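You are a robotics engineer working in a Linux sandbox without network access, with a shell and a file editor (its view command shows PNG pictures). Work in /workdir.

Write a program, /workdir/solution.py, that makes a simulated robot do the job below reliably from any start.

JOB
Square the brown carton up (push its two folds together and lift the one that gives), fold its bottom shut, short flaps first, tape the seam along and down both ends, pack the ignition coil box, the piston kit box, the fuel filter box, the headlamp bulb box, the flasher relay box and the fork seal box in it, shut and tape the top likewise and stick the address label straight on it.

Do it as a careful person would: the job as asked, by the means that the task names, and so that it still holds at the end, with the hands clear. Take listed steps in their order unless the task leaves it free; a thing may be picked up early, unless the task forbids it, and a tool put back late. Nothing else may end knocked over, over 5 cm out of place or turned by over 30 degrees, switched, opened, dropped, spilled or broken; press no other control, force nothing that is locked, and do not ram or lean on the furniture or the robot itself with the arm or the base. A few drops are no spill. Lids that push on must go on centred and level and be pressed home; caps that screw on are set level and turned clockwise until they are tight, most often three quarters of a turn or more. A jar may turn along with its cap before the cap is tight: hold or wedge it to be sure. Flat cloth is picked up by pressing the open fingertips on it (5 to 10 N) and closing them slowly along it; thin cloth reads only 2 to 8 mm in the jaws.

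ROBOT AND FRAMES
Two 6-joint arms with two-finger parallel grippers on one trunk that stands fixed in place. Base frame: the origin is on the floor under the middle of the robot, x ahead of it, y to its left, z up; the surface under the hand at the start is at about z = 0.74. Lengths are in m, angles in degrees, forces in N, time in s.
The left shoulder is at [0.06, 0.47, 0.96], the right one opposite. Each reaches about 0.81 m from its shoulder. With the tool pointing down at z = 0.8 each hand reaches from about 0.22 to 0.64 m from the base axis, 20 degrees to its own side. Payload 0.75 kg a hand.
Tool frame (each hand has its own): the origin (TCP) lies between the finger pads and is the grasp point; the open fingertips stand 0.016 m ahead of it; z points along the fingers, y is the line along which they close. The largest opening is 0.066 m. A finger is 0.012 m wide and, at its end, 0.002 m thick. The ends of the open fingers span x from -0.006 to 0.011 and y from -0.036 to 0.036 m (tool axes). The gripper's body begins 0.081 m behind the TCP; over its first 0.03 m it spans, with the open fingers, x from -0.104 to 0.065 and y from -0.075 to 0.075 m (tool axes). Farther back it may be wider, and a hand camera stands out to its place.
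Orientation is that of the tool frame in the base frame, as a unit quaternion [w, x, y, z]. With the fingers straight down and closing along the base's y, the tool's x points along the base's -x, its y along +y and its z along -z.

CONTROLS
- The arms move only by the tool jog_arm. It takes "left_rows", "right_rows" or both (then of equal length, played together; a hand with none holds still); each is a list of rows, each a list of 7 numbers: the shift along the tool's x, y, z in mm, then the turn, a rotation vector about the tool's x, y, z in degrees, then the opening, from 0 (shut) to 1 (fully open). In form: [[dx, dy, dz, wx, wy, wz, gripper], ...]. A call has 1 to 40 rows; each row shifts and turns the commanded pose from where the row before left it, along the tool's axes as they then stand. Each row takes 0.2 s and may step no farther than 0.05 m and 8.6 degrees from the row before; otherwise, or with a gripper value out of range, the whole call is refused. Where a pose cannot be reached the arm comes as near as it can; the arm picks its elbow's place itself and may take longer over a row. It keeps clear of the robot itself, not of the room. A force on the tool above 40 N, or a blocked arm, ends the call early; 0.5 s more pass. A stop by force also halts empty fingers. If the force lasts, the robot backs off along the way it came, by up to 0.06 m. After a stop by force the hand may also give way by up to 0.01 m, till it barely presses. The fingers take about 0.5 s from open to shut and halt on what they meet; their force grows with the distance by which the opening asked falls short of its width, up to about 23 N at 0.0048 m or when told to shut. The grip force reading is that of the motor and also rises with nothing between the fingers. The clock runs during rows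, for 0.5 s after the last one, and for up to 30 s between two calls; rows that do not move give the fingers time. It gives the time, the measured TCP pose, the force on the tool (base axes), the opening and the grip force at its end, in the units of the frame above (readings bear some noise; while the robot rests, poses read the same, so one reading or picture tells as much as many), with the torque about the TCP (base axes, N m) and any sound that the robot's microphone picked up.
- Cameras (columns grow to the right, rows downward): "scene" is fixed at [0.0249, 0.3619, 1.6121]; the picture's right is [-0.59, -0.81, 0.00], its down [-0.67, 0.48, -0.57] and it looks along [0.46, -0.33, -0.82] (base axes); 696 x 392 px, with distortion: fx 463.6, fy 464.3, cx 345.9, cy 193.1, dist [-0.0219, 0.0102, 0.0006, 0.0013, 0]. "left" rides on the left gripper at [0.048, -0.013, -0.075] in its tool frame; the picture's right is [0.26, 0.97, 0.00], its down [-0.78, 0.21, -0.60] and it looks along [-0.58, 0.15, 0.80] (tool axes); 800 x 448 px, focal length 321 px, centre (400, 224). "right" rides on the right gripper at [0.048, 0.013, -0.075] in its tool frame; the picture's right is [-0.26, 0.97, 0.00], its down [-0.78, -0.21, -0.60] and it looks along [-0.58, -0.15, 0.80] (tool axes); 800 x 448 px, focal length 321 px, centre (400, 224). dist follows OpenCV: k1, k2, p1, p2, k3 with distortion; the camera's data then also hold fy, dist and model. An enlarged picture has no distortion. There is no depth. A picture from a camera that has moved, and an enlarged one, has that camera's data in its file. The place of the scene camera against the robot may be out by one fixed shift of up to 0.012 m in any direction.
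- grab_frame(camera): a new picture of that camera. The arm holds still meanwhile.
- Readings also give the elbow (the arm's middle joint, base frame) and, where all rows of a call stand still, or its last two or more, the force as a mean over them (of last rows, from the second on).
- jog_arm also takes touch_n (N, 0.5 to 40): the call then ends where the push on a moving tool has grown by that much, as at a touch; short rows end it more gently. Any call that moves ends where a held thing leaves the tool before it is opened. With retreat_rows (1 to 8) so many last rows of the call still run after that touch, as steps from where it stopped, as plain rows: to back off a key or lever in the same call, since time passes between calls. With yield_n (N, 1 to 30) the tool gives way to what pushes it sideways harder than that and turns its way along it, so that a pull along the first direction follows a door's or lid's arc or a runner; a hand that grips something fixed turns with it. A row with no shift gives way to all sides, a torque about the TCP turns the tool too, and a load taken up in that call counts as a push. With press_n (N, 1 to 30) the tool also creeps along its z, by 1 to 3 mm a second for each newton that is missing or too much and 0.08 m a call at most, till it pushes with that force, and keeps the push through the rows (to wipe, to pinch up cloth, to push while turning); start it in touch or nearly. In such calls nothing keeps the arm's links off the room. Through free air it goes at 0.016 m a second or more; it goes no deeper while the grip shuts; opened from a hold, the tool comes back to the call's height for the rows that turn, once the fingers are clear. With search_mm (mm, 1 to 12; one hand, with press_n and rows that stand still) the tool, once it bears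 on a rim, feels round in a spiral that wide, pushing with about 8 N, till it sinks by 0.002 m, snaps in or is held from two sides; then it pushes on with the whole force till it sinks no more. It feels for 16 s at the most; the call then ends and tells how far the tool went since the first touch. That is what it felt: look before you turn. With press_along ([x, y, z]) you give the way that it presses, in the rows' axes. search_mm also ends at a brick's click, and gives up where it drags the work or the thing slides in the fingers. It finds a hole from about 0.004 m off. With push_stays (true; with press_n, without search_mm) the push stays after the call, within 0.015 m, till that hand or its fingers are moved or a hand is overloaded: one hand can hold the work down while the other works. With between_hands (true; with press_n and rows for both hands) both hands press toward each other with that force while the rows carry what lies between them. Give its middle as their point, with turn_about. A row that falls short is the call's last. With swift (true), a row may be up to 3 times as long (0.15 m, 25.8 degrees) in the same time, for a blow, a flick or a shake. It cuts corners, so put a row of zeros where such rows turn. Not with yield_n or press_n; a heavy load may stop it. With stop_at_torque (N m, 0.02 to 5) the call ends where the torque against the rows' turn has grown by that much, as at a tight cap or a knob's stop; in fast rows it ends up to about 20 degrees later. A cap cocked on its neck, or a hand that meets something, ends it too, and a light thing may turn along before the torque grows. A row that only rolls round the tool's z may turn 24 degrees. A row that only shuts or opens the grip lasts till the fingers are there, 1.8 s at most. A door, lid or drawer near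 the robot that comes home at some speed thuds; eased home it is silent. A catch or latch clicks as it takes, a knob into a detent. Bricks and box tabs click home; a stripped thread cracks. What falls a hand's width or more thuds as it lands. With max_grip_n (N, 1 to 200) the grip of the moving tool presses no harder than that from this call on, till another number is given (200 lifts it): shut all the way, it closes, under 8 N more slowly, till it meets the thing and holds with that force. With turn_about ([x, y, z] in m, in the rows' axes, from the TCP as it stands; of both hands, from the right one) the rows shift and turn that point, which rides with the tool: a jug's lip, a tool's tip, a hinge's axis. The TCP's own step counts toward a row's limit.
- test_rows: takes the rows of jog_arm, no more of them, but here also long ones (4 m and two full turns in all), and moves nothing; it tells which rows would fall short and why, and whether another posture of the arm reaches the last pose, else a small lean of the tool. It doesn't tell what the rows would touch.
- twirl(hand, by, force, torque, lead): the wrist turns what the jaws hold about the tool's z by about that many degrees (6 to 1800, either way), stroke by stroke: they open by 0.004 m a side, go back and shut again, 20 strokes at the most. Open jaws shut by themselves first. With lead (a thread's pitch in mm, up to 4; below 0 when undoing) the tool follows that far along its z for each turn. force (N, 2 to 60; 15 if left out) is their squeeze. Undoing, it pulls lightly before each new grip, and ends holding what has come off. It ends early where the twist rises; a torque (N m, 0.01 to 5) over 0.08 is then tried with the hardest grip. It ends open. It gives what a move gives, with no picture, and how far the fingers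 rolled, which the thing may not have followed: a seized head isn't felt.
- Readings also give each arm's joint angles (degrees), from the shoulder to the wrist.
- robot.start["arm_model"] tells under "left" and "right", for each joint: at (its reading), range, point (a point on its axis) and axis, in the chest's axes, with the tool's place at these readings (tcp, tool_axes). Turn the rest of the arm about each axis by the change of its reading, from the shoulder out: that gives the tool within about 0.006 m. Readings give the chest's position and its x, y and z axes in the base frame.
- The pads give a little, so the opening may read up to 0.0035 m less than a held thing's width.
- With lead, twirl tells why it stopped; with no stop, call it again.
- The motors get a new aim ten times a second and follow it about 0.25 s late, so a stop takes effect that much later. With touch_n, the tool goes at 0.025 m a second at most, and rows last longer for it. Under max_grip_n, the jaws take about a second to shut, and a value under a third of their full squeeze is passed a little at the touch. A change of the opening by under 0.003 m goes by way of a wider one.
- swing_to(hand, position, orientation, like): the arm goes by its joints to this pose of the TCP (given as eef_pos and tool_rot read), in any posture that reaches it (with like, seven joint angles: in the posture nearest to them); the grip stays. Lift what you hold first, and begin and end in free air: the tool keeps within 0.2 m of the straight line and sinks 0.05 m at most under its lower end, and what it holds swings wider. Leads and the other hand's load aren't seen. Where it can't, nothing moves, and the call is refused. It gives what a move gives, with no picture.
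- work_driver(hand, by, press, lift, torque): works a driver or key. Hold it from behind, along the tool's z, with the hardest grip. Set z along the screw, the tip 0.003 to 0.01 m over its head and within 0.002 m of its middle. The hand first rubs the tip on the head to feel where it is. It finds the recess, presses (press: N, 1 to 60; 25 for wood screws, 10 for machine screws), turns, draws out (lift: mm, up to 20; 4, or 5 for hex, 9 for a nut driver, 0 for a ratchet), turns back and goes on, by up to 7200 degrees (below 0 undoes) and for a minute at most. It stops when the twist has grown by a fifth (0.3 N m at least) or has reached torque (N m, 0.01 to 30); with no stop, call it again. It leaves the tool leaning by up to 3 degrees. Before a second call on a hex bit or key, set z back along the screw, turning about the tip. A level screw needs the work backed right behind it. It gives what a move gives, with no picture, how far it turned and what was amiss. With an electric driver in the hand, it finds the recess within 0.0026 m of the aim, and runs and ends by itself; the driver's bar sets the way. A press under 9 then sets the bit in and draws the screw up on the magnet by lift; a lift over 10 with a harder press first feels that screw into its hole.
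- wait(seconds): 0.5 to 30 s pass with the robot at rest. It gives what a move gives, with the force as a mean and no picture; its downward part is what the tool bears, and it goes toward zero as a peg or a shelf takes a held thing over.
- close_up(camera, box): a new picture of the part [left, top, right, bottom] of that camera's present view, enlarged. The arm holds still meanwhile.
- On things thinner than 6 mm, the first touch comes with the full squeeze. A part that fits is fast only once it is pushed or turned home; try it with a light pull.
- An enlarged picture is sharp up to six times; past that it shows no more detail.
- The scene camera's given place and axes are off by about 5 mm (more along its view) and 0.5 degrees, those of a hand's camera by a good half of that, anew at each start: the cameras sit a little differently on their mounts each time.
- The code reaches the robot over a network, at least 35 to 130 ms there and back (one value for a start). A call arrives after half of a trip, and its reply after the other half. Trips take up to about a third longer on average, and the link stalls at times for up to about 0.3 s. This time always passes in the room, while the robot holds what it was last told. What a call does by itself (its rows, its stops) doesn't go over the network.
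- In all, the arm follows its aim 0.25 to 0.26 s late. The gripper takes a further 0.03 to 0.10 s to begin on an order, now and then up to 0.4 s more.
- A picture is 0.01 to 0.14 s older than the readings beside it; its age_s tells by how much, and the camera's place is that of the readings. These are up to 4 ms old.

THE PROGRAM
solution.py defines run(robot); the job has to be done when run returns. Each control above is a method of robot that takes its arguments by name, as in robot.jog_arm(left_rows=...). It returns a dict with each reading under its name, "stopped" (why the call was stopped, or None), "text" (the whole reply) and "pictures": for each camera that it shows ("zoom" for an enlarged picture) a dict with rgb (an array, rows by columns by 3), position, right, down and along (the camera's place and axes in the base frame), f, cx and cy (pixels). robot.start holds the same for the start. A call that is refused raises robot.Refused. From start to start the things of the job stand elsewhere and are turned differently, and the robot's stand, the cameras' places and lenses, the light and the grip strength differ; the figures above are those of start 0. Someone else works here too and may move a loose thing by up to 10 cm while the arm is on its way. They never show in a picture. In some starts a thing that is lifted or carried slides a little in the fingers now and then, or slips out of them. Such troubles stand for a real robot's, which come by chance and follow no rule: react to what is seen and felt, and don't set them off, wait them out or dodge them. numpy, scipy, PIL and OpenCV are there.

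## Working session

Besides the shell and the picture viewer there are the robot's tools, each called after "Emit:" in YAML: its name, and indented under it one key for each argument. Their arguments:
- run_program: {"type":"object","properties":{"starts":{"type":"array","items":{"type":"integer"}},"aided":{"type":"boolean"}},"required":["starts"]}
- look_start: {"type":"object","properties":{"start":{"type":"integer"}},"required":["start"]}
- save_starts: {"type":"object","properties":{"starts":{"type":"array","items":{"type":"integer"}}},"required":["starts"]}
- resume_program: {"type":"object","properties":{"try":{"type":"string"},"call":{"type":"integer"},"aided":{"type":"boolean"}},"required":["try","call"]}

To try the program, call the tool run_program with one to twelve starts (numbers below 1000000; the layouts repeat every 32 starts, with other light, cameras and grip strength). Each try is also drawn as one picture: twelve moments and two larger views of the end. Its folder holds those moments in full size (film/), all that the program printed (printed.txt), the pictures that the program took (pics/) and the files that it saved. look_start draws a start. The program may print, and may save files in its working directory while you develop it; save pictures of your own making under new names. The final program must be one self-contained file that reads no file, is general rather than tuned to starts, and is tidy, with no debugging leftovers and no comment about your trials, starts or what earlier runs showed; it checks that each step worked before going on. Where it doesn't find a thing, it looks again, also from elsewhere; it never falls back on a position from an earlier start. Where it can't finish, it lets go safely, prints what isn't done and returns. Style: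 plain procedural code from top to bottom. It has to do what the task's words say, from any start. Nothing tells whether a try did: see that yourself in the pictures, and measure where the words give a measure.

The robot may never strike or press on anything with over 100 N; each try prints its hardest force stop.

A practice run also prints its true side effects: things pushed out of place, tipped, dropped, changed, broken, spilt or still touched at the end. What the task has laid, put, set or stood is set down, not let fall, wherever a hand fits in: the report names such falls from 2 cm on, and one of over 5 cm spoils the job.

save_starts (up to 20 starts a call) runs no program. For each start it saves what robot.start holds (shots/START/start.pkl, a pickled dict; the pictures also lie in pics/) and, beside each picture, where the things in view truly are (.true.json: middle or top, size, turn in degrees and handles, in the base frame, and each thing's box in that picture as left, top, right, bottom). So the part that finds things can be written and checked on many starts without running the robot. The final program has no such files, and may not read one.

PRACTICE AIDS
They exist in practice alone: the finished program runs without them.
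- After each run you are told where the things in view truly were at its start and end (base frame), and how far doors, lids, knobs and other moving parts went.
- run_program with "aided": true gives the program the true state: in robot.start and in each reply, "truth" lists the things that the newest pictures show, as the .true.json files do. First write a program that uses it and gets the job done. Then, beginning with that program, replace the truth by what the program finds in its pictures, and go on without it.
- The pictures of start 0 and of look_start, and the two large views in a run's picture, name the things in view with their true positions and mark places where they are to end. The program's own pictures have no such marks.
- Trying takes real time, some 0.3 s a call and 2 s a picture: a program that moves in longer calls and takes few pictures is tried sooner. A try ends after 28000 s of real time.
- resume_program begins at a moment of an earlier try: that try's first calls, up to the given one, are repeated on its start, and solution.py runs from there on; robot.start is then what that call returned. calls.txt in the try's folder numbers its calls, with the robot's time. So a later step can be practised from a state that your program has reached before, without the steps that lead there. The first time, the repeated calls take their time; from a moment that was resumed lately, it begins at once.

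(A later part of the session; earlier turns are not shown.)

Emit:
run_program:
  starts: [28,29,30,31,43,44,46,47]

```text
start 28: the program ran to its end; ended at 1322 s after 668 calls; force stops 0; side effects: none; picture: runs/089_start28/film.png
truly, at the start (base frame, m): brown carton middle [0.46, 0.05, 0.742], turned -90.0 degrees; ignition coil box middle [0.543, 0.355, 0.764], turned -83.0 degrees; brown carton inside top [0.415, 0.05, 0.818], turned -90.0 degrees; piston kit box middle [0.356, 0.353, 0.765], turned -81.0 degrees; fuel filter box middle [0.448, 0.357, 0.762], turned -88.0 degrees; headlamp bulb box middle [0.456, 0.248, 0.763], turned -82.0 degrees; flasher relay box middle [0.552, 0.245, 0.763], turned -89.0 degrees; fork seal box middle [0.364, 0.247, 0.756], turned -87.0 degrees; address label middle [0.462, -0.487, 0.815], turned -73.0 degrees; brown carton back bottom flap middle [0.371, -0.1, 0.751], turned to 0.0 degrees (shut 90.0, open 0.0); brown carton front bottom flap middle [0.371, 0.05, 0.742], turned to 0.0 degrees (shut 90.0, open 0.0); order tray middle [0.452, 0.302, 0.746], turned -85.0 degrees; brown carton left bottom flap middle [0.375, 0.085, 0.748], turned to 0.0 degrees (shut 90.0, open 0.0); brown carton back wall middle [0.46, -0.1, 0.751], turned to 178.0 degrees (shut 90.0, open 0.0); brown carton left wall middle [0.46, 0.085, 0.748], turned to 2.0 degrees (shut 90.0, open 0.0); new pad pin middle [0.537, 0.508, 0.766], turned 35.0 degrees
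truly, at the end (base frame, m): brown carton middle [0.429, 0.014, 0.792], turned -34.0 degrees; address label middle [0.368, -0.07, 0.845], turned -126.0 degrees; red tape gun middle [0.46, -0.316, 0.769], turned 3.0 degrees; order tray middle [0.452, 0.304, 0.746], turned -85.0 degrees; brown carton back top flap middle [0.37, -0.085, 0.843], turned to 90.0 degrees (shut 90.0, open 0.0); brown carton back wall middle [0.348, -0.116, 0.792], turned to 92.6 degrees (shut 90.0, open 0.0); label feeder middle [0.486, -0.479, 0.777], turned -73.0 degrees; brown carton right top flap middle [0.449, -0.094, 0.839], turned to 90.0 degrees (shut 90.0, open 0.0); brown carton right wall middle [0.481, -0.114, 0.792], turned to 87.4 degrees (shut 90.0, open 0.0); new pad pin middle [0.537, 0.508, 0.766], turned 35.0 degrees; brown carton left top flap middle [0.329, -0.008, 0.839], turned to 89.9 degrees (shut 90.0, open 0.0); brown carton front top flap middle [0.408, -0.017, 0.843], turned to 90.3 degrees (shut 90.0, open 0.0); brown carton left wall middle [0.296, 0.012, 0.792], turned to 87.4 degrees (shut 90.0, open 0.0); rusty pad pin middle [0.583, 0.654, 0.921], turned -105.0 degrees; new brake pad middle [0.6, 0.485, 0.783], turned -90.0 degrees; pad holder middle [0.575, 0.51, 0.753], turned -90.0 degrees
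truly, parts that move: brown carton back bottom flap turns from 90 (shut) to 0 (open) degrees: 0 at the start, -1.6 to 90.3 on the way, 90 at the end; brown carton front bottom flap turns from 90 (shut) to 0 (open) degrees: 0 at the start, -1.8 to 90.5 on the way, 90 at the end; brown carton left bottom flap turns from 90 (shut) to 0 (open) degrees: 0 at the start, 0 to 134.8 on the way, 89.7 at the end; brown carton back wall turns from 90 (shut) to 0 (open) degrees: 178 at the start, 45 to 178 on the way, 92.6 at the end; brown carton left wall turns from 90 (shut) to 0 (open) degrees: 2 at the start, 2 to 90.9 on the way, 87.4 at the end; brown carton left top flap turns from 90 (shut) to 0 (open) degrees: 0 at the start, 0 to 127.5 on the way, 89.9 at the end; brown carton front top flap turns from 90 (shut) to 0 (open) degrees: 0 at the start, -1.5 to 90.4 on the way, 90.3 at the end; brown carton back top flap turns from 90 (shut) to 0 (open) degrees: 0 at the start, -1.9 to 90.3 on the way, 90 at the end
The carton is packed, taped and labelled.

start 29: the program ran to its end; ended at 1355 s after 662 calls; force stops 0; side effects: none; picture: runs/089_start29/film.png
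truly, at the start (base frame, m): brown carton middle [0.46, 0.05, 0.742], turned -90.0 degrees; ignition coil box middle [0.538, 0.336, 0.764], turned -89.0 degrees; brown carton inside top [0.415, 0.05, 0.818], turned -90.0 degrees; piston kit box middle [0.351, 0.351, 0.765], turned -87.0 degrees; fuel filter box middle [0.443, 0.347, 0.762], turned -94.0 degrees; headlamp bulb box middle [0.442, 0.237, 0.763], turned -88.0 degrees; flasher relay box middle [0.537, 0.226, 0.763], turned -95.0 degrees; fork seal box middle [0.35, 0.245, 0.756], turned -93.0 degrees; address label middle [0.447, -0.463, 0.815], turned -115.0 degrees; brown carton back bottom flap middle [0.371, -0.1, 0.751], turned to 0.0 degrees (shut 90.0, open 0.0); brown carton front bottom flap middle [0.371, 0.05, 0.742], turned to 0.0 degrees (shut 90.0, open 0.0); brown carton left bottom flap middle [0.375, 0.085, 0.748], turned to 0.0 degrees (shut 90.0, open 0.0); brown carton back wall middle [0.46, -0.1, 0.751], turned to 178.0 degrees (shut 90.0, open 0.0); brown carton left wall middle [0.46, 0.085, 0.748], turned to 2.0 degrees (shut 90.0, open 0.0); order tray middle [0.443, 0.292, 0.746], turned -91.0 degrees; brown carton back top flap middle [0.549, -0.1, 0.751], turned to 0.0 degrees (shut 90.0, open 0.0)
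truly, at the end (base frame, m): brown carton middle [0.434, 0.012, 0.792], turned -34.0 degrees; address label middle [0.374, -0.077, 0.845], turned -124.0 degrees; order tray middle [0.442, 0.297, 0.746], turned -90.0 degrees; red tape gun middle [0.453, -0.286, 0.769], turned 6.0 degrees; label feeder middle [0.47, -0.474, 0.777], turned -115.0 degrees; brown carton back top flap middle [0.376, -0.087, 0.843], turned to 90.0 degrees (shut 90.0, open 0.0); brown carton back wall middle [0.354, -0.119, 0.792], turned to 92.5 degrees (shut 90.0, open 0.0); brown carton right top flap middle [0.455, -0.095, 0.839], turned to 89.9 degrees (shut 90.0, open 0.0); new pad pin middle [0.537, 0.508, 0.766], turned 35.0 degrees; brown carton left top flap middle [0.334, -0.011, 0.839], turned to 89.9 degrees (shut 90.0, open 0.0); brown carton front top flap middle [0.413, -0.02, 0.843], turned to 90.3 degrees (shut 90.0, open 0.0); brown carton left wall middle [0.301, 0.008, 0.792], turned to 87.5 degrees (shut 90.0, open 0.0); pad holder middle [0.575, 0.51, 0.753], turned -90.0 degrees
truly, parts that move: brown carton back bottom flap turns from 90 (shut) to 0 (open) degrees: 0 at the start, -1.7 to 90.3 on the way, 90 at the end; brown carton front bottom flap turns from 90 (shut) to 0 (open) degrees: 0 at the start, -0.7 to 90.4 on the way, 90 at the end; brown carton left bottom flap turns from 90 (shut) to 0 (open) degrees: 0 at the start, 0 to 132.3 on the way, 89.7 at the end; brown carton back wall turns from 90 (shut) to 0 (open) degrees: 178 at the start, 45.2 to 178 on the way, 92.5 at the end; brown carton left wall turns from 90 (shut) to 0 (open) degrees: 2 at the start, 2 to 90.5 on the way, 87.5 at the end; brown carton back top flap turns from 90 (shut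) to 0 (open) degrees: 0 at the start, -2.2 to 90.3 on the way, 90 at the end; brown carton left top flap turns from 90 (shut) to 0 (open) degrees: 0 at the start, -0.7 to 128.7 on the way, 89.9 at the end; brown carton front top flap turns from 90 (shut) to 0 (open) degrees: 0 at the start, -1.9 to 90.4 on the way, 90.3 at the end
The carton is packed, taped and labelled.

start 30: the program ran to its end; ended at 1316 s after 644 calls; force stops 0; side effects: none; picture: runs/089_start30/film.png
truly, at the start (base frame, m): brown carton middle [0.473, 0.053, 0.742], turned -90.0 degrees; ignition coil box middle [0.566, 0.344, 0.764], turned -89.0 degrees; brown carton inside top [0.429, 0.053, 0.818], turned -90.0 degrees; piston kit box middle [0.38, 0.36, 0.765], turned -87.0 degrees; fuel filter box middle [0.472, 0.355, 0.762], turned -94.0 degrees; headlamp bulb box middle [0.47, 0.245, 0.763], turned -88.0 degrees; flasher relay box middle [0.565, 0.234, 0.763], turned -95.0 degrees; fork seal box middle [0.378, 0.254, 0.756], turned -93.0 degrees; address label middle [0.538, -0.479, 0.815], turned -76.0 degrees; brown carton back bottom flap middle [0.386, -0.098, 0.751], turned to 0.0 degrees (shut 90.0, open 0.0); brown carton back wall middle [0.474, -0.097, 0.751], turned to 178.0 degrees (shut 90.0, open 0.0); brown carton front bottom flap middle [0.384, 0.052, 0.742], turned to 0.0 degrees (shut 90.0, open 0.0); brown carton left bottom flap middle [0.388, 0.087, 0.748], turned to 0.0 degrees (shut 90.0, open 0.0); red tape gun middle [0.442, -0.274, 0.769], turned 1.0 degrees; brown carton left wall middle [0.473, 0.088, 0.748], turned to 2.0 degrees (shut 90.0, open 0.0); brown carton back top flap middle [0.563, -0.096, 0.751],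 turned to 0.0 degrees (shut 90.0, open 0.0)
truly, at the end (base frame, m): brown carton middle [0.426, 0.018, 0.792], turned -34.0 degrees; address label middle [0.365, -0.068, 0.845], turned -124.0 degrees; red tape gun middle [0.448, -0.273, 0.769], turned 2.0 degrees; brown carton back top flap middle [0.366, -0.081, 0.843], turned to 89.9 degrees (shut 90.0, open 0.0); brown carton back wall middle [0.345, -0.113, 0.792], turned to 92.5 degrees (shut 90.0, open 0.0); order tray middle [0.471, 0.302, 0.746], turned -91.0 degrees; brown carton right top flap middle [0.445, -0.09, 0.839], turned to 90.0 degrees (shut 90.0, open 0.0); brown carton right wall middle [0.478, -0.111, 0.792], turned to 87.5 degrees (shut 90.0, open 0.0); new pad pin middle [0.537, 0.508, 0.766], turned 35.0 degrees; brown carton left top flap middle [0.325, -0.005, 0.839], turned to 89.9 degrees (shut 90.0, open 0.0); label feeder middle [0.563, -0.472, 0.777], turned -76.0 degrees; brown carton back bottom flap middle [0.366, -0.081, 0.742], turned to 90.0 degrees (shut 90.0, open 0.0); brown carton front top flap middle [0.404, -0.014, 0.843], turned to 90.3 degrees (shut 90.0, open 0.0); brown carton left wall middle [0.293, 0.015, 0.792], turned to 87.5 degrees (shut 90.0, open 0.0); rusty pad pin middle [0.583, 0.654, 0.921], turned -105.0 degrees; new brake pad middle [0.6, 0.485, 0.783], turned -90.0 degrees
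truly, parts that move: brown carton back bottom flap turns from 90 (shut) to 0 (open) degrees: 0 at the start, -1.7 to 90.3 on the way, 90 at the end; brown carton back wall turns from 90 (shut) to 0 (open) degrees: 178 at the start, 45.5 to 178 on the way, 92.5 at the end; brown carton front bottom flap turns from 90 (shut) to 0 (open) degrees: 0 at the start, -0.6 to 90.4 on the way, 90 at the end; brown carton left bottom flap turns from 90 (shut) to 0 (open) degrees: 0 at the start, 0 to 130 on the way, 89.7 at the end; brown carton left wall turns from 90 (shut) to 0 (open) degrees: 2 at the start, 2 to 134.5 on the way, 87.5 at the end; brown carton back top flap turns from 90 (shut) to 0 (open) degrees: 0 at the start, -1.7 to 90.3 on the way, 89.9 at the end; brown carton left top flap turns from 90 (shut) to 0 (open) degrees: 0 at the start, 0 to 127.8 on the way, 89.9 at the end; brown carton front top flap turns from 90 (shut) to 0 (open) degrees: 0 at the start, -1.7 to 90.3 on the way, 90.3 at the end
The carton is packed, taped and labelled.

start 31: the program ran to its end; ended at 494 s after 250 calls; force stops 0; side effects: none; picture: runs/089_start31/film.png
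truly, at the start (base frame, m): brown carton middle [0.434, -0.045, 0.742], turned -88.0 degrees; ignition coil box middle [0.492, 0.26, 0.764], turned -85.0 degrees; brown carton inside top [0.389, -0.047, 0.818], turned -88.0 degrees; piston kit box middle [0.305, 0.263, 0.765], turned -83.0 degrees; fuel filter box middle [0.397, 0.265, 0.762], turned -90.0 degrees; headlamp bulb box middle [0.403, 0.155, 0.763], turned -84.0 degrees; flasher relay box middle [0.498, 0.15, 0.763], turned -91.0 degrees; fork seal box middle [0.31, 0.157, 0.756], turned -89.0 degrees; address label middle [0.488, -0.571, 0.815], turned -101.0 degrees; order tray middle [0.4, 0.21, 0.746], turned -87.0 degrees; brown carton back bottom flap middle [0.35, -0.198, 0.751], turned to 0.0 degrees (shut 90.0, open 0.0); brown carton front bottom flap middle [0.345, -0.049, 0.742], turned to 0.0 degrees (shut 90.0, open 0.0); brown carton back wall middle [0.439, -0.195, 0.751], turned to 178.0 degrees (shut 90.0, open 0.0); brown carton left bottom flap middle [0.347, -0.013, 0.748], turned to 0.0 degrees (shut 90.0, open 0.0); brown carton left wall middle [0.432, -0.01, 0.748], turned to 2.0 degrees (shut 90.0, open 0.0); new pad pin middle [0.487, 0.408, 0.766], turned 35.0 degrees
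truly, at the end (base frame, m): ignition coil box middle [0.495, 0.272, 0.764], turned -87.0 degrees; brown carton inside top [0.439, -0.001, 0.818], turned -91.0 degrees; piston kit box middle [0.307, 0.279, 0.765], turned -84.0 degrees; fuel filter box middle [0.399, 0.279, 0.762], turned -91.0 degrees; headlamp bulb box middle [0.403, 0.17, 0.763], turned -85.0 degrees; flasher relay box middle [0.497, 0.163, 0.763], turned -93.0 degrees; fork seal box middle [0.31, 0.173, 0.756], turned -90.0 degrees; address label middle [0.488, -0.571, 0.815], turned -101.0 degrees; red tape gun middle [0.381, -0.384, 0.769], turned 7.0 degrees; order tray middle [0.401, 0.225, 0.746], turned -88.0 degrees; rusty pad pin middle [0.533, 0.554, 0.921], turned -105.0 degrees; new pad pin middle [0.487, 0.408, 0.766], turned 35.0 degrees; worn brake pad middle [0.533, 0.553, 0.907], turned -105.0 degrees; brown carton right bottom flap middle [0.396, -0.186, 0.744], turned to 0.1 degrees (shut 90.0, open 0.0); worn brake pad middle [0.537, 0.567, 0.907], turned 75.0 degrees; brown carton back bottom flap middle [0.393, -0.151, 0.751], turned to 0.0 degrees (shut 90.0, open 0.0)
truly, parts that move: brown carton back bottom flap turns from 90 (shut) to 0 (open) degrees: 0 at the start, 0 to 0 on the way, 0 at the end; brown carton front bottom flap turns from 90 (shut) to 0 (open) degrees: 0 at the start, 0 to 0.6 on the way, 0.5 at the end; brown carton back wall turns from 90 (shut) to 0 (open) degrees: 178 at the start, 178 to 178 on the way, 178 at the end; brown carton left bottom flap turns from 90 (shut) to 0 (open) degrees: 0 at the start, -0.3 to 0 on the way, -0.3 at the end; brown carton left wall turns from 90 (shut) to 0 (open) degrees: 2 at the start, 2 to 2 on the way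, 2 at the end; brown carton left top flap turns from 90 (shut) to 0 (open) degrees: 0 at the start, 0 to 0 on the way, 0 at the end; brown carton back top flap turns from 90 (shut) to 0 (open) degrees: 0 at the start, 0 to 0 on the way, 0 at the end; brown carton front top flap turns from 90 (shut) to 0 (open) degrees: 0 at the start, 0 to 0.1 on the way, 0 at the end
Stopped: the flat carton does not slide to its place.
Not done: square the carton up, fold its bottom shut, tape its bottom, turn it over, pack the piston kit box, pack the fuel filter box, pack the flasher relay box, pack the headlamp bulb box, pack the ignition coil box, pack the fork seal box, shut its top, tape its top, stick the label on straight.

start 43: the program ran to its end; ended at 1341 s after 658 calls; force stops 0; side effects: none; picture: runs/089_start43/film.png
truly, at the start (base frame, m): brown carton middle [0.414, 0.055, 0.742], turned -92.0 degrees; ignition coil box middle [0.559, 0.359, 0.764], turned -86.0 degrees; brown carton inside top [0.37, 0.057, 0.818], turned -92.0 degrees; piston kit box middle [0.372, 0.367, 0.765], turned -84.0 degrees; fuel filter box middle [0.464, 0.366, 0.762], turned -91.0 degrees; headlamp bulb box middle [0.467, 0.256, 0.763], turned -85.0 degrees; flasher relay box middle [0.562, 0.249, 0.763], turned -92.0 degrees; fork seal box middle [0.375, 0.261, 0.756], turned -90.0 degrees; address label middle [0.469, -0.467, 0.815], turned -86.0 degrees; brown carton back bottom flap middle [0.32, -0.092, 0.751], turned to 0.0 degrees (shut 90.0, open 0.0); brown carton front bottom flap middle [0.325, 0.058, 0.742], turned to 0.0 degrees (shut 90.0, open 0.0); brown carton left bottom flap middle [0.33, 0.093, 0.748], turned to 0.0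 degrees (shut 90.0, open 0.0); brown carton back wall middle [0.409, -0.095, 0.751], turned to 178.0 degrees (shut 90.0, open 0.0); brown carton left wall middle [0.415, 0.09, 0.748], turned to 2.0 degrees (shut 90.0, open 0.0); brown carton back top flap middle [0.498, -0.098, 0.751], turned to 0.0 degrees (shut 90.0, open 0.0); brown carton front top flap middle [0.503, 0.052, 0.742], turned to 0.0 degrees (shut 90.0, open 0.0)
truly, at the end (base frame, m): brown carton middle [0.431, 0.012, 0.792], turned -36.0 degrees; address label middle [0.366, -0.072, 0.845], turned -126.0 degrees; red tape gun middle [0.436, -0.274, 0.769], turned -8.0 degrees; brown carton back top flap middle [0.368, -0.085, 0.843], turned to 90.0 degrees (shut 90.0, open 0.0); brown carton back wall middle [0.346, -0.116, 0.792], turned to 92.3 degrees (shut 90.0, open 0.0); order tray middle [0.465, 0.311, 0.746], turned -88.0 degrees; label feeder middle [0.495, -0.465, 0.777], turned -86.0 degrees; brown carton right top flap middle [0.448, -0.097, 0.839], turned to 89.9 degrees (shut 90.0, open 0.0); new pad pin middle [0.537, 0.508, 0.766], turned 35.0 degrees; brown carton right wall middle [0.479, -0.118, 0.792], turned to 87.7 degrees (shut 90.0, open 0.0); brown carton left top flap middle [0.33, -0.008, 0.839], turned to 89.9 degrees (shut 90.0, open 0.0); brown carton front top flap middle [0.409, -0.019, 0.843], turned to 90.3 degrees (shut 90.0, open 0.0); brown carton left wall middle [0.298, 0.013, 0.792], turned to 87.7 degrees (shut 90.0, open 0.0); rusty pad pin middle [0.583, 0.654, 0.921], turned -105.0 degrees; new brake pad middle [0.6, 0.485, 0.783], turned -90.0 degrees; pad holder middle [0.575, 0.51, 0.753], turned -90.0 degrees
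truly, parts that move: brown carton back bottom flap turns from 90 (shut) to 0 (open) degrees: 0 at the start, -3.1 to 90.3 on the way, 90 at the end; brown carton front bottom flap turns from 90 (shut) to 0 (open) degrees: 0 at the start, -0.9 to 90.3 on the way, 90 at the end; brown carton left bottom flap turns from 90 (shut) to 0 (open) degrees: 0 at the start, 0 to 132.2 on the way, 89.7 at the end; brown carton back wall turns from 90 (shut) to 0 (open) degrees: 178 at the start, 46.8 to 178 on the way, 92.3 at the end; brown carton left wall turns from 90 (shut) to 0 (open) degrees: 2 at the start, 2 to 88.2 on the way, 87.7 at the end; brown carton back top flap turns from 90 (shut) to 0 (open) degrees: 0 at the start, -1.7 to 90.3 on the way, 90 at the end; brown carton front top flap turns from 90 (shut) to 0 (open) degrees: 0 at the start, -1.5 to 90.3 on the way, 90.3 at the end; brown carton left top flap turns from 90 (shut) to 0 (open) degrees: 0 at the start, 0 to 126.2 on the way, 89.9 at the end
The carton is packed, taped and labelled.

start 44: the program ran to its end; ended at 1356 s after 675 calls; force stops 0; side effects: none; picture: runs/089_start44/film.png
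truly, at the start (base frame, m): brown carton middle [0.463, -0.002, 0.742], turned -100.0 degrees; ignition coil box middle [0.57, 0.303, 0.764], turned -88.0 degrees; brown carton inside top [0.419, 0.006, 0.818], turned -100.0 degrees; piston kit box middle [0.383, 0.316, 0.765], turned -86.0 degrees; fuel filter box middle [0.475, 0.313, 0.762], turned -93.0 degrees; headlamp bulb box middle [0.475, 0.203, 0.763], turned -87.0 degrees; flasher relay box middle [0.57, 0.193, 0.763], turned -94.0 degrees; fork seal box middle [0.383, 0.21, 0.756], turned -92.0 degrees; address label middle [0.484, -0.515, 0.815], turned -90.0 degrees; brown carton back bottom flap middle [0.349, -0.134, 0.751], turned to 0.0 degrees (shut 90.0, open 0.0); brown carton front bottom flap middle [0.376, 0.013, 0.742], turned to 0.0 degrees (shut 90.0, open 0.0); brown carton back wall middle [0.437, -0.15, 0.751], turned to 178.0 degrees (shut 90.0, open 0.0); brown carton left bottom flap middle [0.386, 0.047, 0.748], turned to 0.0 degrees (shut 90.0, open 0.0); brown carton left wall middle [0.469, 0.032, 0.748], turned to 2.0 degrees (shut 90.0, open 0.0); brown carton back top flap middle [0.524, -0.165, 0.751], turned to 0.0 degrees (shut 90.0, open 0.0); brown carton front top flap middle [0.55, -0.018, 0.742], turned to 0.0 degrees (shut 90.0, open 0.0)
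truly, at the end (base frame, m): brown carton middle [0.43, 0.016, 0.792], turned -35.0 degrees; address label middle [0.369, -0.069, 0.845], turned -125.0 degrees; red tape gun middle [0.458, -0.366, 0.769], turned 0.0 degrees; brown carton back top flap middle [0.369, -0.082, 0.843], turned to 90.0 degrees (shut 90.0, open 0.0); brown carton back wall middle [0.348, -0.113, 0.792], turned to 92.1 degrees (shut 90.0, open 0.0); order tray middle [0.48, 0.298, 0.746], turned -89.0 degrees; brown carton right top flap middle [0.449, -0.092, 0.839], turned to 89.9 degrees (shut 90.0, open 0.0); label feeder middle [0.51, -0.515, 0.777], turned -90.0 degrees; new pad pin middle [0.538, 0.462, 0.766], turned 1.0 degrees; brown carton right wall middle [0.481, -0.112, 0.792], turned to 87.9 degrees (shut 90.0, open 0.0); brown carton left top flap middle [0.329, -0.006, 0.839], turned to 89.9 degrees (shut 90.0, open 0.0); brown carton front top flap middle [0.409, -0.015, 0.843], turned to 90.3 degrees (shut 90.0, open 0.0); brown carton left wall middle [0.297, 0.015, 0.792], turned to 87.9 degrees (shut 90.0, open 0.0); new brake pad middle [0.601, 0.44, 0.783], turned -90.0 degrees; pad holder middle [0.576, 0.465, 0.753], turned -89.0 degrees; new brake pad middle [0.6, 0.49, 0.783], turned -90.0 degrees
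truly, parts that move: brown carton back bottom flap turns from 90 (shut) to 0 (open) degrees: 0 at the start, -1.8 to 90.3 on the way, 90 at the end; brown carton front bottom flap turns from 90 (shut) to 0 (open) degrees: 0 at the start, -1.1 to 90.5 on the way, 90 at the end; brown carton back wall turns from 90 (shut) to 0 (open) degrees: 178 at the start, 45 to 178 on the way, 92.1 at the end; brown carton left bottom flap turns from 90 (shut) to 0 (open) degrees: 0 at the start, -0.5 to 133.1 on the way, 89.7 at the end; brown carton left wall turns from 90 (shut) to 0 (open) degrees: 2 at the start, 2 to 135 on the way, 87.9 at the end; brown carton back top flap turns from 90 (shut) to 0 (open) degrees: 0 at the start, -1.5 to 90.3 on the way, 90 at the end; brown carton front top flap turns from 90 (shut) to 0 (open) degrees: 0 at the start, -1.9 to 90.3 on the way, 90.3 at the end; brown carton left top flap turns from 90 (shut) to 0 (open) degrees: 0 at the start, 0 to 127.4 on the way, 89.9 at the end
The carton is packed, taped and labelled.

start 46: the program ran to its end; ended at 1343 s after 654 calls; force stops 0; side effects: none; picture: runs/089_start46/film.png
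truly, at the start (base frame, m): brown carton middle [0.48, 0.046, 0.742], turned -103.0 degrees; ignition coil box middle [0.556, 0.347, 0.764], turned -90.0 degrees; brown carton inside top [0.436, 0.056, 0.818], turned -103.0 degrees; piston kit box middle [0.369, 0.369, 0.765], turned -88.0 degrees; fuel filter box middle [0.461, 0.362, 0.762], turned -95.0 degrees; headlamp bulb box middle [0.456, 0.252, 0.763], turned -89.0 degrees; flasher relay box middle [0.551, 0.238, 0.763], turned -96.0 degrees; fork seal box middle [0.365, 0.263, 0.756], turned -94.0 degrees; address label middle [0.51, -0.461, 0.815], turned -105.0 degrees; brown carton back bottom flap middle [0.359, -0.079, 0.751], turned to 0.0 degrees (shut 90.0, open 0.0); brown carton back wall middle [0.445, -0.1, 0.751], turned to 178.0 degrees (shut 90.0, open 0.0); brown carton front bottom flap middle [0.393, 0.066, 0.742], turned to 0.0 degrees (shut 90.0, open 0.0); brown carton left bottom flap middle [0.405, 0.1, 0.748], turned to 0.0 degrees (shut 90.0, open 0.0); brown carton left wall middle [0.488, 0.08, 0.748], turned to 2.0 degrees (shut 90.0, open 0.0); order tray middle [0.459, 0.307, 0.746], turned -92.0 degrees; brown carton back top flap middle [0.532, -0.12, 0.751], turned to 0.0 degrees (shut 90.0, open 0.0)
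truly, at the end (base frame, m): brown carton middle [0.442, 0.012, 0.792], turned -36.0 degrees; address label middle [0.376, -0.075, 0.845], turned -127.0 degrees; red tape gun middle [0.446, -0.288, 0.769], turned 10.0 degrees; order tray middle [0.459, 0.307, 0.746], turned -92.0 degrees; brown carton back top flap middle [0.378, -0.085, 0.843], turned to 90.0 degrees (shut 90.0, open 0.0); brown carton back wall middle [0.356, -0.116, 0.792], turned to 92.0 degrees (shut 90.0, open 0.0); brown carton right top flap middle [0.458, -0.096, 0.839], turned to 90.0 degrees (shut 90.0, open 0.0); label feeder middle [0.535, -0.468, 0.777], turned -105.0 degrees; new pad pin middle [0.537, 0.508, 0.766], turned 35.0 degrees; brown carton right wall middle [0.49, -0.117, 0.792], turned to 88.0 degrees (shut 90.0, open 0.0); brown carton left top flap middle [0.34, -0.008, 0.839], turned to 89.9 degrees (shut 90.0, open 0.0); brown carton front top flap middle [0.419, -0.019, 0.843], turned to 90.3 degrees (shut 90.0, open 0.0); brown carton left wall middle [0.308, 0.013, 0.792], turned to 88.0 degrees (shut 90.0, open 0.0); new brake pad middle [0.6, 0.485, 0.783], turned -90.0 degrees; pad holder middle [0.575, 0.51, 0.753], turned -90.0 degrees; worn brake pad middle [0.583, 0.653, 0.907], turned -105.0 degrees
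truly, parts that move: brown carton back bottom flap turns from 90 (shut) to 0 (open) degrees: 0 at the start, -1.7 to 90.3 on the way, 90 at the end; brown carton back wall turns from 90 (shut) to 0 (open) degrees: 178 at the start, 45 to 178 on the way, 92 at the end; brown carton front bottom flap turns from 90 (shut) to 0 (open) degrees: 0 at the start, -0.6 to 90.5 on the way, 90 at the end; brown carton left bottom flap turns from 90 (shut) to 0 (open) degrees: 0 at the start, -0.1 to 130.9 on the way, 89.7 at the end; brown carton left wall turns from 90 (shut) to 0 (open) degrees: 2 at the start, 2 to 135 on the way, 88 at the end; brown carton back top flap turns from 90 (shut) to 0 (open) degrees: 0 at the start, -1.7 to 90.3 on the way, 90 at the end; brown carton left top flap turns from 90 (shut) to 0 (open) degrees: 0 at the start, 0 to 127.8 on the way, 89.9 at the end; brown carton front top flap turns from 90 (shut) to 0 (open) degrees: 0 at the start, -2.1 to 90.3 on the way, 90.3 at the end
The carton is packed, taped and labelled.

start 47: the program ran to its end; ended at 586 s after 301 calls; force stops 0; side effects: none; picture: runs/089_start47/film.png
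truly, at the start (base frame, m): brown carton middle [0.434, 0.054, 0.742], turned -91.0 degrees; ignition coil box middle [0.55, 0.36, 0.764], turned -85.0 degrees; brown carton inside top [0.39, 0.054, 0.818], turned -91.0 degrees; piston kit box middle [0.362, 0.362, 0.765], turned -83.0 degrees; fuel filter box middle [0.454, 0.365, 0.762], turned -90.0 degrees; headlamp bulb box middle [0.461, 0.255, 0.763], turned -84.0 degrees; flasher relay box middle [0.556, 0.25, 0.763], turned -91.0 degrees; fork seal box middle [0.368, 0.256, 0.756], turned -89.0 degrees; address label middle [0.502, -0.474, 0.815], turned -102.0 degrees; brown carton back bottom flap middle [0.344, -0.095, 0.751], turned to 0.0 degrees (shut 90.0, open 0.0); brown carton front bottom flap middle [0.345, 0.055, 0.742], turned to 0.0 degrees (shut 90.0, open 0.0); brown carton right bottom flap middle [0.348, -0.13, 0.744], turned to -0.0 degrees (shut 90.0, open 0.0); brown carton left bottom flap middle [0.35, 0.09, 0.748], turned to 0.0 degrees (shut 90.0, open 0.0); brown carton back wall middle [0.433, -0.096, 0.751], turned to 178.0 degrees (shut 90.0, open 0.0); brown carton left wall middle [0.435, 0.089, 0.748], turned to 2.0 degrees (shut 90.0, open 0.0); order tray middle [0.458, 0.31, 0.746], turned -87.0 degrees
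truly, at the end (base frame, m): brown carton middle [0.443, 0.001, 0.866], turned 149.0 degrees; ignition coil box middle [0.55, 0.36, 0.764], turned -85.0 degrees; brown carton inside top [0.403, -0.065, 0.911], turned 149.0 degrees; piston kit box middle [0.362, 0.362, 0.765], turned -83.0 degrees; fuel filter box middle [0.454, 0.365, 0.762], turned -90.0 degrees; headlamp bulb box middle [0.461, 0.255, 0.763], turned -84.0 degrees; flasher relay box middle [0.556, 0.25, 0.763], turned -91.0 degrees; fork seal box middle [0.368, 0.256, 0.756], turned -89.0 degrees; address label middle [0.502, -0.474, 0.815], turned -102.0 degrees; brown carton back bottom flap middle [0.374, -0.101, 0.94], turned to 53.1 degrees (shut 90.0, open 0.0); brown carton back wall middle [0.358, -0.127, 0.866], turned to 92.6 degrees (shut 90.0, open 0.0); brown carton left bottom flap middle [0.464, -0.1, 0.914], turned to 88.8 degrees (shut 90.0, open 0.0); order tray middle [0.458, 0.31, 0.746], turned -87.0 degrees; brown carton back top flap middle [0.359, -0.126, 0.778], turned to 1.6 degrees (shut 90.0, open 0.0); brown carton right bottom flap middle [0.337, -0.026, 0.914], turned to 88.8 degrees (shut 90.0, open 0.0); brown carton left wall middle [0.496, -0.122, 0.866], turned to 87.4 degrees (shut 90.0, open 0.0)
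truly, parts that move: brown carton back bottom flap turns from 90 (shut) to 0 (open) degrees: 0 at the start, -1.7 to 90.3 on the way, 53.1 at the end; brown carton front bottom flap turns from 90 (shut) to 0 (open) degrees: 0 at the start, -0.5 to 90.5 on the way, 53.1 at the end; brown carton right bottom flap turns from 90 (shut) to 0 (open) degrees: -0 at the start, -0.1 to 131.3 on the way, 88.8 at the end; brown carton left bottom flap turns from 90 (shut) to 0 (open) degrees: 0 at the start, 0 to 134.2 on the way, 88.8 at the end; brown carton back wall turns from 90 (shut) to 0 (open) degrees: 178 at the start, 45.3 to 178 on the way, 92.6 at the end; brown carton left wall turns from 90 (shut) to 0 (open) degrees: 2 at the start, 2 to 90.3 on the way, 87.4 at the end; brown carton left top flap turns from 90 (shut) to 0 (open) degrees: 0 at the start, 0 to 0 on the way, 0 at the end; brown carton front top flap turns from 90 (shut) to 0 (open) degrees: 0 at the start, -0.7 to 0.5 on the way, -0.7 at the end
Stopped: the tape does not take on the end wall.
Not done: tape its bottom, turn it over, pack the piston kit box, pack the fuel filter box, pack the flasher relay box, pack the headlamp bulb box, pack the ignition coil box, pack the fork seal box, shut its top, tape its top, stick the label on straight.
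```

```bash
cd /workdir && ls && wc -l src/*.py solution.py && ls runs/089_start31 runs/089_start47 && cat runs/089_start47/printed.txt | tail -20
```

```text
exp
final_089.py
old
pics
runs
shots
solution.py
src
src_081
src_086
start0
tools
view
    25 src/base0.py
   129 src/calib.py
    68 src/carton.py
   164 src/dev.py
   153 src/find.py
    11 src/geom.py
     6 src/head.py
    56 src/job.py
    94 src/kin.py
    71 src/label.py
   309 src/move.py
   176 src/open.py
    86 src/pack.py
   155 src/see.py
    41 src/see0.py
   106 src/shut.py
   208 src/tape.py
     6 src/wrap.py
  1806 solution.py
  3670 total
runs/089_start31:
calls.txt
film
film.png
pics
printed.txt
solution.py

runs/089_start47:
calls.txt
film
film.png
pics
printed.txt
solution.py
Stopped: the tape does not take on the end wall.
Not done: tape its bottom, turn it over, pack the piston kit box, pack the fuel filter box, pack the flasher relay box, pack the headlamp bulb box, pack the ignition coil box, pack the fork seal box, shut its top, tape its top, stick the label on straight.
```

```bash
cd /workdir && cat src/head.py src/open.py
```

```text
"""Packs an order: squares the carton up, shuts and tapes its bottom, packs six boxes, shuts and tapes its top, and labels it.

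Lengths are in m, forces in N, angles in degrees and joint angles in radians. A pose is (position, rotation matrix); a goal
is a pose that may have the jaws' opening as a third item. The standing carton's axes are U, along it toward the end wall
that is near the left arm, and N, across it toward the right arm. All that is known of the robot and the things is kept in S.
"""

FLAT_PLACE = np.array([0.486, -0.05, -91])

def feel_down(hand, at, start):
    """Lowers the hand in small steps till it bears on something; gives the height at which it stands then."""
    for z in np.arange(start, start - 0.025, -0.002):
        move(**{hand: at(z)}, speed=0.03)
        above = (pose(hand)[0] - aimed(hand)[0])[2]
        if MOCK() and z < 0.001: return 0.0 #dev
        if above > 0.0028:
            note('felt down', hand, round((z + above) * 1e3, 1)) #dev
            return z + above
    raise Trouble('the %s hand feels nothing under it' % hand)

def slide_flat(middle, K, goal):
    """Both hands' fingertips press on the flat carton and take it along."""
    end = np.append(goal[:2], middle[2]), turned(EZ, goal[2])
    halfway = between((middle, K), end, 0.5)[1]

    def at(hand, t, z):
        side, (place, axes) = np.sign(SHOULDER[hand][1]), between((middle, K), end, t)
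        return tip(place + axes @ halfway.T @ [-0.03, 0.1 * side, z], tool([0.25, -0.25 * side, -1], -EX), 0)

    for hand in HANDS:
        swing(**{hand: [at(hand, 0, 0.08), at(hand, 0, 0), at(hand, 1, 0)]})
    move(**{h: at(h, 0, 0.02) for h in HANDS}, speed=0.1)
    move(**{h: [at(h, 0, 0.012)] * 3 for h in HANDS}, speed=0.04, push={h: -EZ * 6 for h in HANDS})
    move(**{h: [at(h, t, 0.012) for t in np.linspace(0, 1, 7)] for h in HANDS}, speed=0.05,
         push={h: unit(at(h, 1, 0)[0] - at(h, 0.8, 0)[0]) * 1.5 - EZ * 6 for h in HANDS})
    rep('slid') #dev
    move(**{h: [pose(h)] * 2 for h in HANDS}, push={h: -EZ * 3 for h in HANDS})
    move(**{h: shifted(aimed(h), EZ * 0.08) for h in HANDS}, speed=0.1)
    park('right')
    S['where']['flat carton'] = goal

def turning_stroke(place, turn):
    """The flat carton is turned near the table's front, midway between the tray and the tape roll."""
    spot = np.array([0.375, (tray_edge() + S['where']['tape gun'][1] + 0.08) / 2 - 0.01])
    return np.append(spot, place[2] + np.clip(turn, -33, 33) * (np.linalg.norm(place[:2] - spot) < 0.03))

def room_at_fold(place):
    """How far the hand at the fold of the flat carton stays from the middle of the tape roll."""
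    return np.linalg.norm(placed(np.array([0.243, -0.108, 0]), place) - placed(np.array([0.124, 0.025, 0]), S['where']['tape gun']))

def place_flat():
    for _ in range(12):
        middle, K = see_flat()
        off = S['where']['flat carton'] - FLAT_PLACE
        off[2] = nearest_turn(off[2], 0, 360)
        goal = FLAT_PLACE + [0, np.clip(off[1], -0.025, 0.025), 0]
        while room_at_fold(goal) < 0.086 and goal[2] > -96:
            goal += [0, 0.002 * (goal[1] < tray_edge() - 0.19), -1]
        roomy = room_at_fold(FLAT_PLACE + off) > min(0.078, room_at_fold(goal) - 0.008)
        note('room', room_at_fold(FLAT_PLACE + off).round(3), room_at_fold(goal).round(3), goal) #dev
        if roomy and -0.007 < off[0] < 0.014 and abs(off[1]) < 0.037 and -8 < off[2] < 5:
            return middle - K[:, 0] * HW, K
        slide_flat(middle, K, goal if abs(off[2]) < 22 else turning_stroke(FLAT_PLACE + off, -off[2]))
    raise Trouble('the flat carton does not slide to its place')

def pinning(flat, v, z, u=0.022):
    """The left fingertips, shut, at the edge of the lower layer."""
    middle, K = flat
    R = K @ tool([0, sind(48), -cosd(48)], EX)
    return tip(middle + K @ [u, v, z] + R[:, 1] * 0.002 * np.sign(R[2, 1]), R)

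def hooking(flat, u, z, v=-0.108, lean=22):
    """The right hand, open, with the pad of its outer finger facing the fold."""
    middle, K = flat
    R = K @ tool([-sind(lean), 0, -cosd(lean)], -EY)
    return tip(middle + K @ [u, v, z] + R[:, 1] * MAX_OPENING / 2, R, 1)

def fold_at(flat, angle):
    s, c = sind(angle), cosd(angle)
    return hooking(flat, 0.11 + 0.142 * c + 0.003 * s - 0.015 * s * c, 0.002 + 0.148 * sind(angle - 2) - 0.015 * s,
                   -0.108 + 0.03 * np.clip((angle - 40) / 50, 0, 1), 22 + 0.2 * max(angle - 15, 0))

def pin_lower_layer(flat):
    """The lower layer juts out a little: the left fingertips nudge the upper layer's edge and go down along it."""
    height = 0.0055
    for edge in (-0.12, -0.117, -0.114, -0.111):
        move(left=[pinning(flat, edge - 0.017, height + 0.004), pinning(flat, edge - 0.017, height), pinning(flat, edge - 0.013, height)], speed=0.03)
        settle('left', tolerance=0.0007)
        where = lambda: ((pose('left')[0] - pinning(flat, 0, 0, 0)[0]) @ flat[1] * 1e3).round(1) #dev
        w0 = where() #dev
        move(left=pinning(flat, edge, height), speed=0.02)
        w1 = where() #dev
        move(left=[pinning(flat, edge, 0.002), pinning(flat, edge + 0.001, 0), pinning(flat, edge, -0.005, 0.02)], speed=0.02)
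        level = (pose('left')[0] - pinning(flat, edge, 0)[0])[2]
        rep('pinned %s %s %s' % (w0, w1, where()), ['left']) #dev
        if 0.0015 < level < 0.0052 or MOCK(): #dev
            return edge #dev
        if 0.0015 < level < 0.0052:
            return edge
        move(left=pinning(flat, edge, level + 0.005), speed=0.03)
        height += 0.0012 * np.sign(0.0035 - level)
    move(left=pinning(flat, -0.14, 0.06), speed=0.1)

def lift_fold(flat):
    """With the lower layer held down, the right hand pushes one fold toward the other and lifts it; gives where the carton then lies."""
    swing(left=[pinning(flat, -0.137, 0.08), pinning(flat, -0.137, 0)], right=[hooking(flat, 0.272, 0.1), hooking(flat, 0.272, 0), fold_at(flat, 138)])
    move(left=pinning(flat, -0.137, 0.015), right=hooking(flat, 0.272, 0.015), speed=0.1)
    lower = shifted(flat, EZ * feel_down('left', lambda z: pinning(flat, -0.137, z), 0.007))
    upper = shifted(flat, EZ * feel_down('right', lambda z: hooking(flat, 0.272, z), 0.007))
    S['table'] = min(lower[0][2], upper[0][2])
    move(right=hooking(upper, 0.272, 0.003), speed=0.03)
    edge = pin_lower_layer(lower)
    if edge is None:
        move(right=hooking(upper, 0.272, 0.08), speed=0.1)
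        return None
    lower, upper = (shifted(layer, flat[1][:, 1] * (edge + 0.124)) for layer in (lower, upper))
    move(right=hooking(upper, 0.268, 0.003), speed=0.03)
    settle('right')
    upper = shifted(upper, flat[1][:, 0] * -0.002)
    move(right=hooking(upper, 0.25, 0.003), speed=0.02)
    move(right=[fold_at(upper, angle) for angle in (6, 10, 15)], speed=0.03)
    move(left=[pinning(lower, -0.111, -0.005, 0.02), pinning(lower, -0.115, -0.01, -0.01)], speed=0.02)
    rep('lifted', pic=flat[0]) #dev
    return upper

def hold_again(flat, angle):
    outside = shifted(fold_at(flat, angle), flat[1] @ [0.05, 0, 0.003])
    swing(left=[pinning(flat, -0.155, 0.05), pinning(flat, -0.115, 0, 0)], right=[shifted(outside, EZ * 0.06), fold_at(flat, 138)])
    move(left=[pinning(flat, -0.14, 0.012, 0), pinning(flat, -0.112, 0.008, 0), pinning(flat, -0.115, -0.011, 0)], right=outside, speed=0.05)

def fold_past_square(flat, angle):
    """Card springs back, so the walls go well past upright and stay there for a while."""
    move(right=[fold_at(flat, a) for a in np.linspace(angle, 90, 16)], speed=0.06)
    move(left=pinning(flat, -0.115, -0.011, 0), speed=0.03)
    move(right=[fold_at(flat, a) for a in np.linspace(90, 139, 10)], speed=0.08)
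    take_reply(S['robot'].wait(seconds=6))
    rep('sheared', pic=True) #dev
    move(right=[fold_at(flat, a) for a in np.linspace(139, 88, 7)], speed=0.1)
    move(right=[shifted(fold_at(flat, 88), flat[1] @ by) for by in ([0.06, 0, 0.003], [0.1, 0, 0.02])], speed=0.1)
    move(left=[pinning(flat, *at) for at in ((-0.118, 0.009, 0), (-0.155, 0.05, 0), (-0.165, 0.17, -0.2))], speed=0.1)

def square_up():
    shear = 90
    for _ in range(6):
        if shear > 70:
            S['solids'] = []
            flat, angle = lift_fold(place_flat()), 15
            if flat is None:
                continue
        else:
            flat, angle = (middle, K), 90 - shear
            hold_again(flat, angle)
        fold_past_square(flat, angle)
        S['solids'] = [(flat[0] + flat[1] @ [0.02, 0, HW], flat[1], np.array([0.14, HH + FLAP, HW + BOARD]))]
        middle, K, shear = see_tube(*flat)
        if shear < 8:
            return middle, K, shear
        S['where']['flat carton'][:2] = (middle + K[:, 0] * HW)[:2]
    raise Trouble('the flat carton does not open')

def stand_up(middle, K, shear):
    """The right hand takes the upper bottom flap and stands the carton on its top flaps."""
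    corner = np.array([sind(shear), 0, cosd(shear)]) * (HW + BOARD / 2)
    centre = middle + EZ * BOARD / 2 + K @ corner
    hold = lambda centre, K, back=0.0, opening=0: (centre + K @ (corner - EY * (HH + FLAP - 0.022 + back)), K @ tool(EY, EX), opening)
    B = turned(EZ, TAPING_PLACE[2])
    end, upright = np.append(TAPING_PLACE[:2], S['table'] + HH + FLAP), B @ turned(EX, -90)
    carry = [hold(centre + EZ * 0.04, K), hold(np.array([0.45, -0.05, 0.91]), K @ turned(EX, -30)),
             hold(np.array([0.385, -0.07, 0.91]), turned(EZ, -29) @ K @ turned(EX, -76)), hold(end + EZ * 0.03, upright)]
    swing(right=[hold(centre + EZ * 0.035, K, 0.085, 1)] + carry)
    move(right=hold(centre, K, 0.05, 1))
    move(right=hold(centre, K, 0, 0.8), speed=0.08)
    grip(right=0, rows=4)
    rep('pinch') #dev
    S['solids'] = []
    move(right=carry, speed=0.12)
    move(right=hold(end - EZ * 0.002, upright), speed=0.04)
    rep('down') #dev
    grip(right=0.5)
    move(right=hold(end, upright, 0.07, 0.5), speed=0.1)
    S['carton'], S['shear'] = (end + EZ * HH, B), shear
    keep_clear_of_carton()
```

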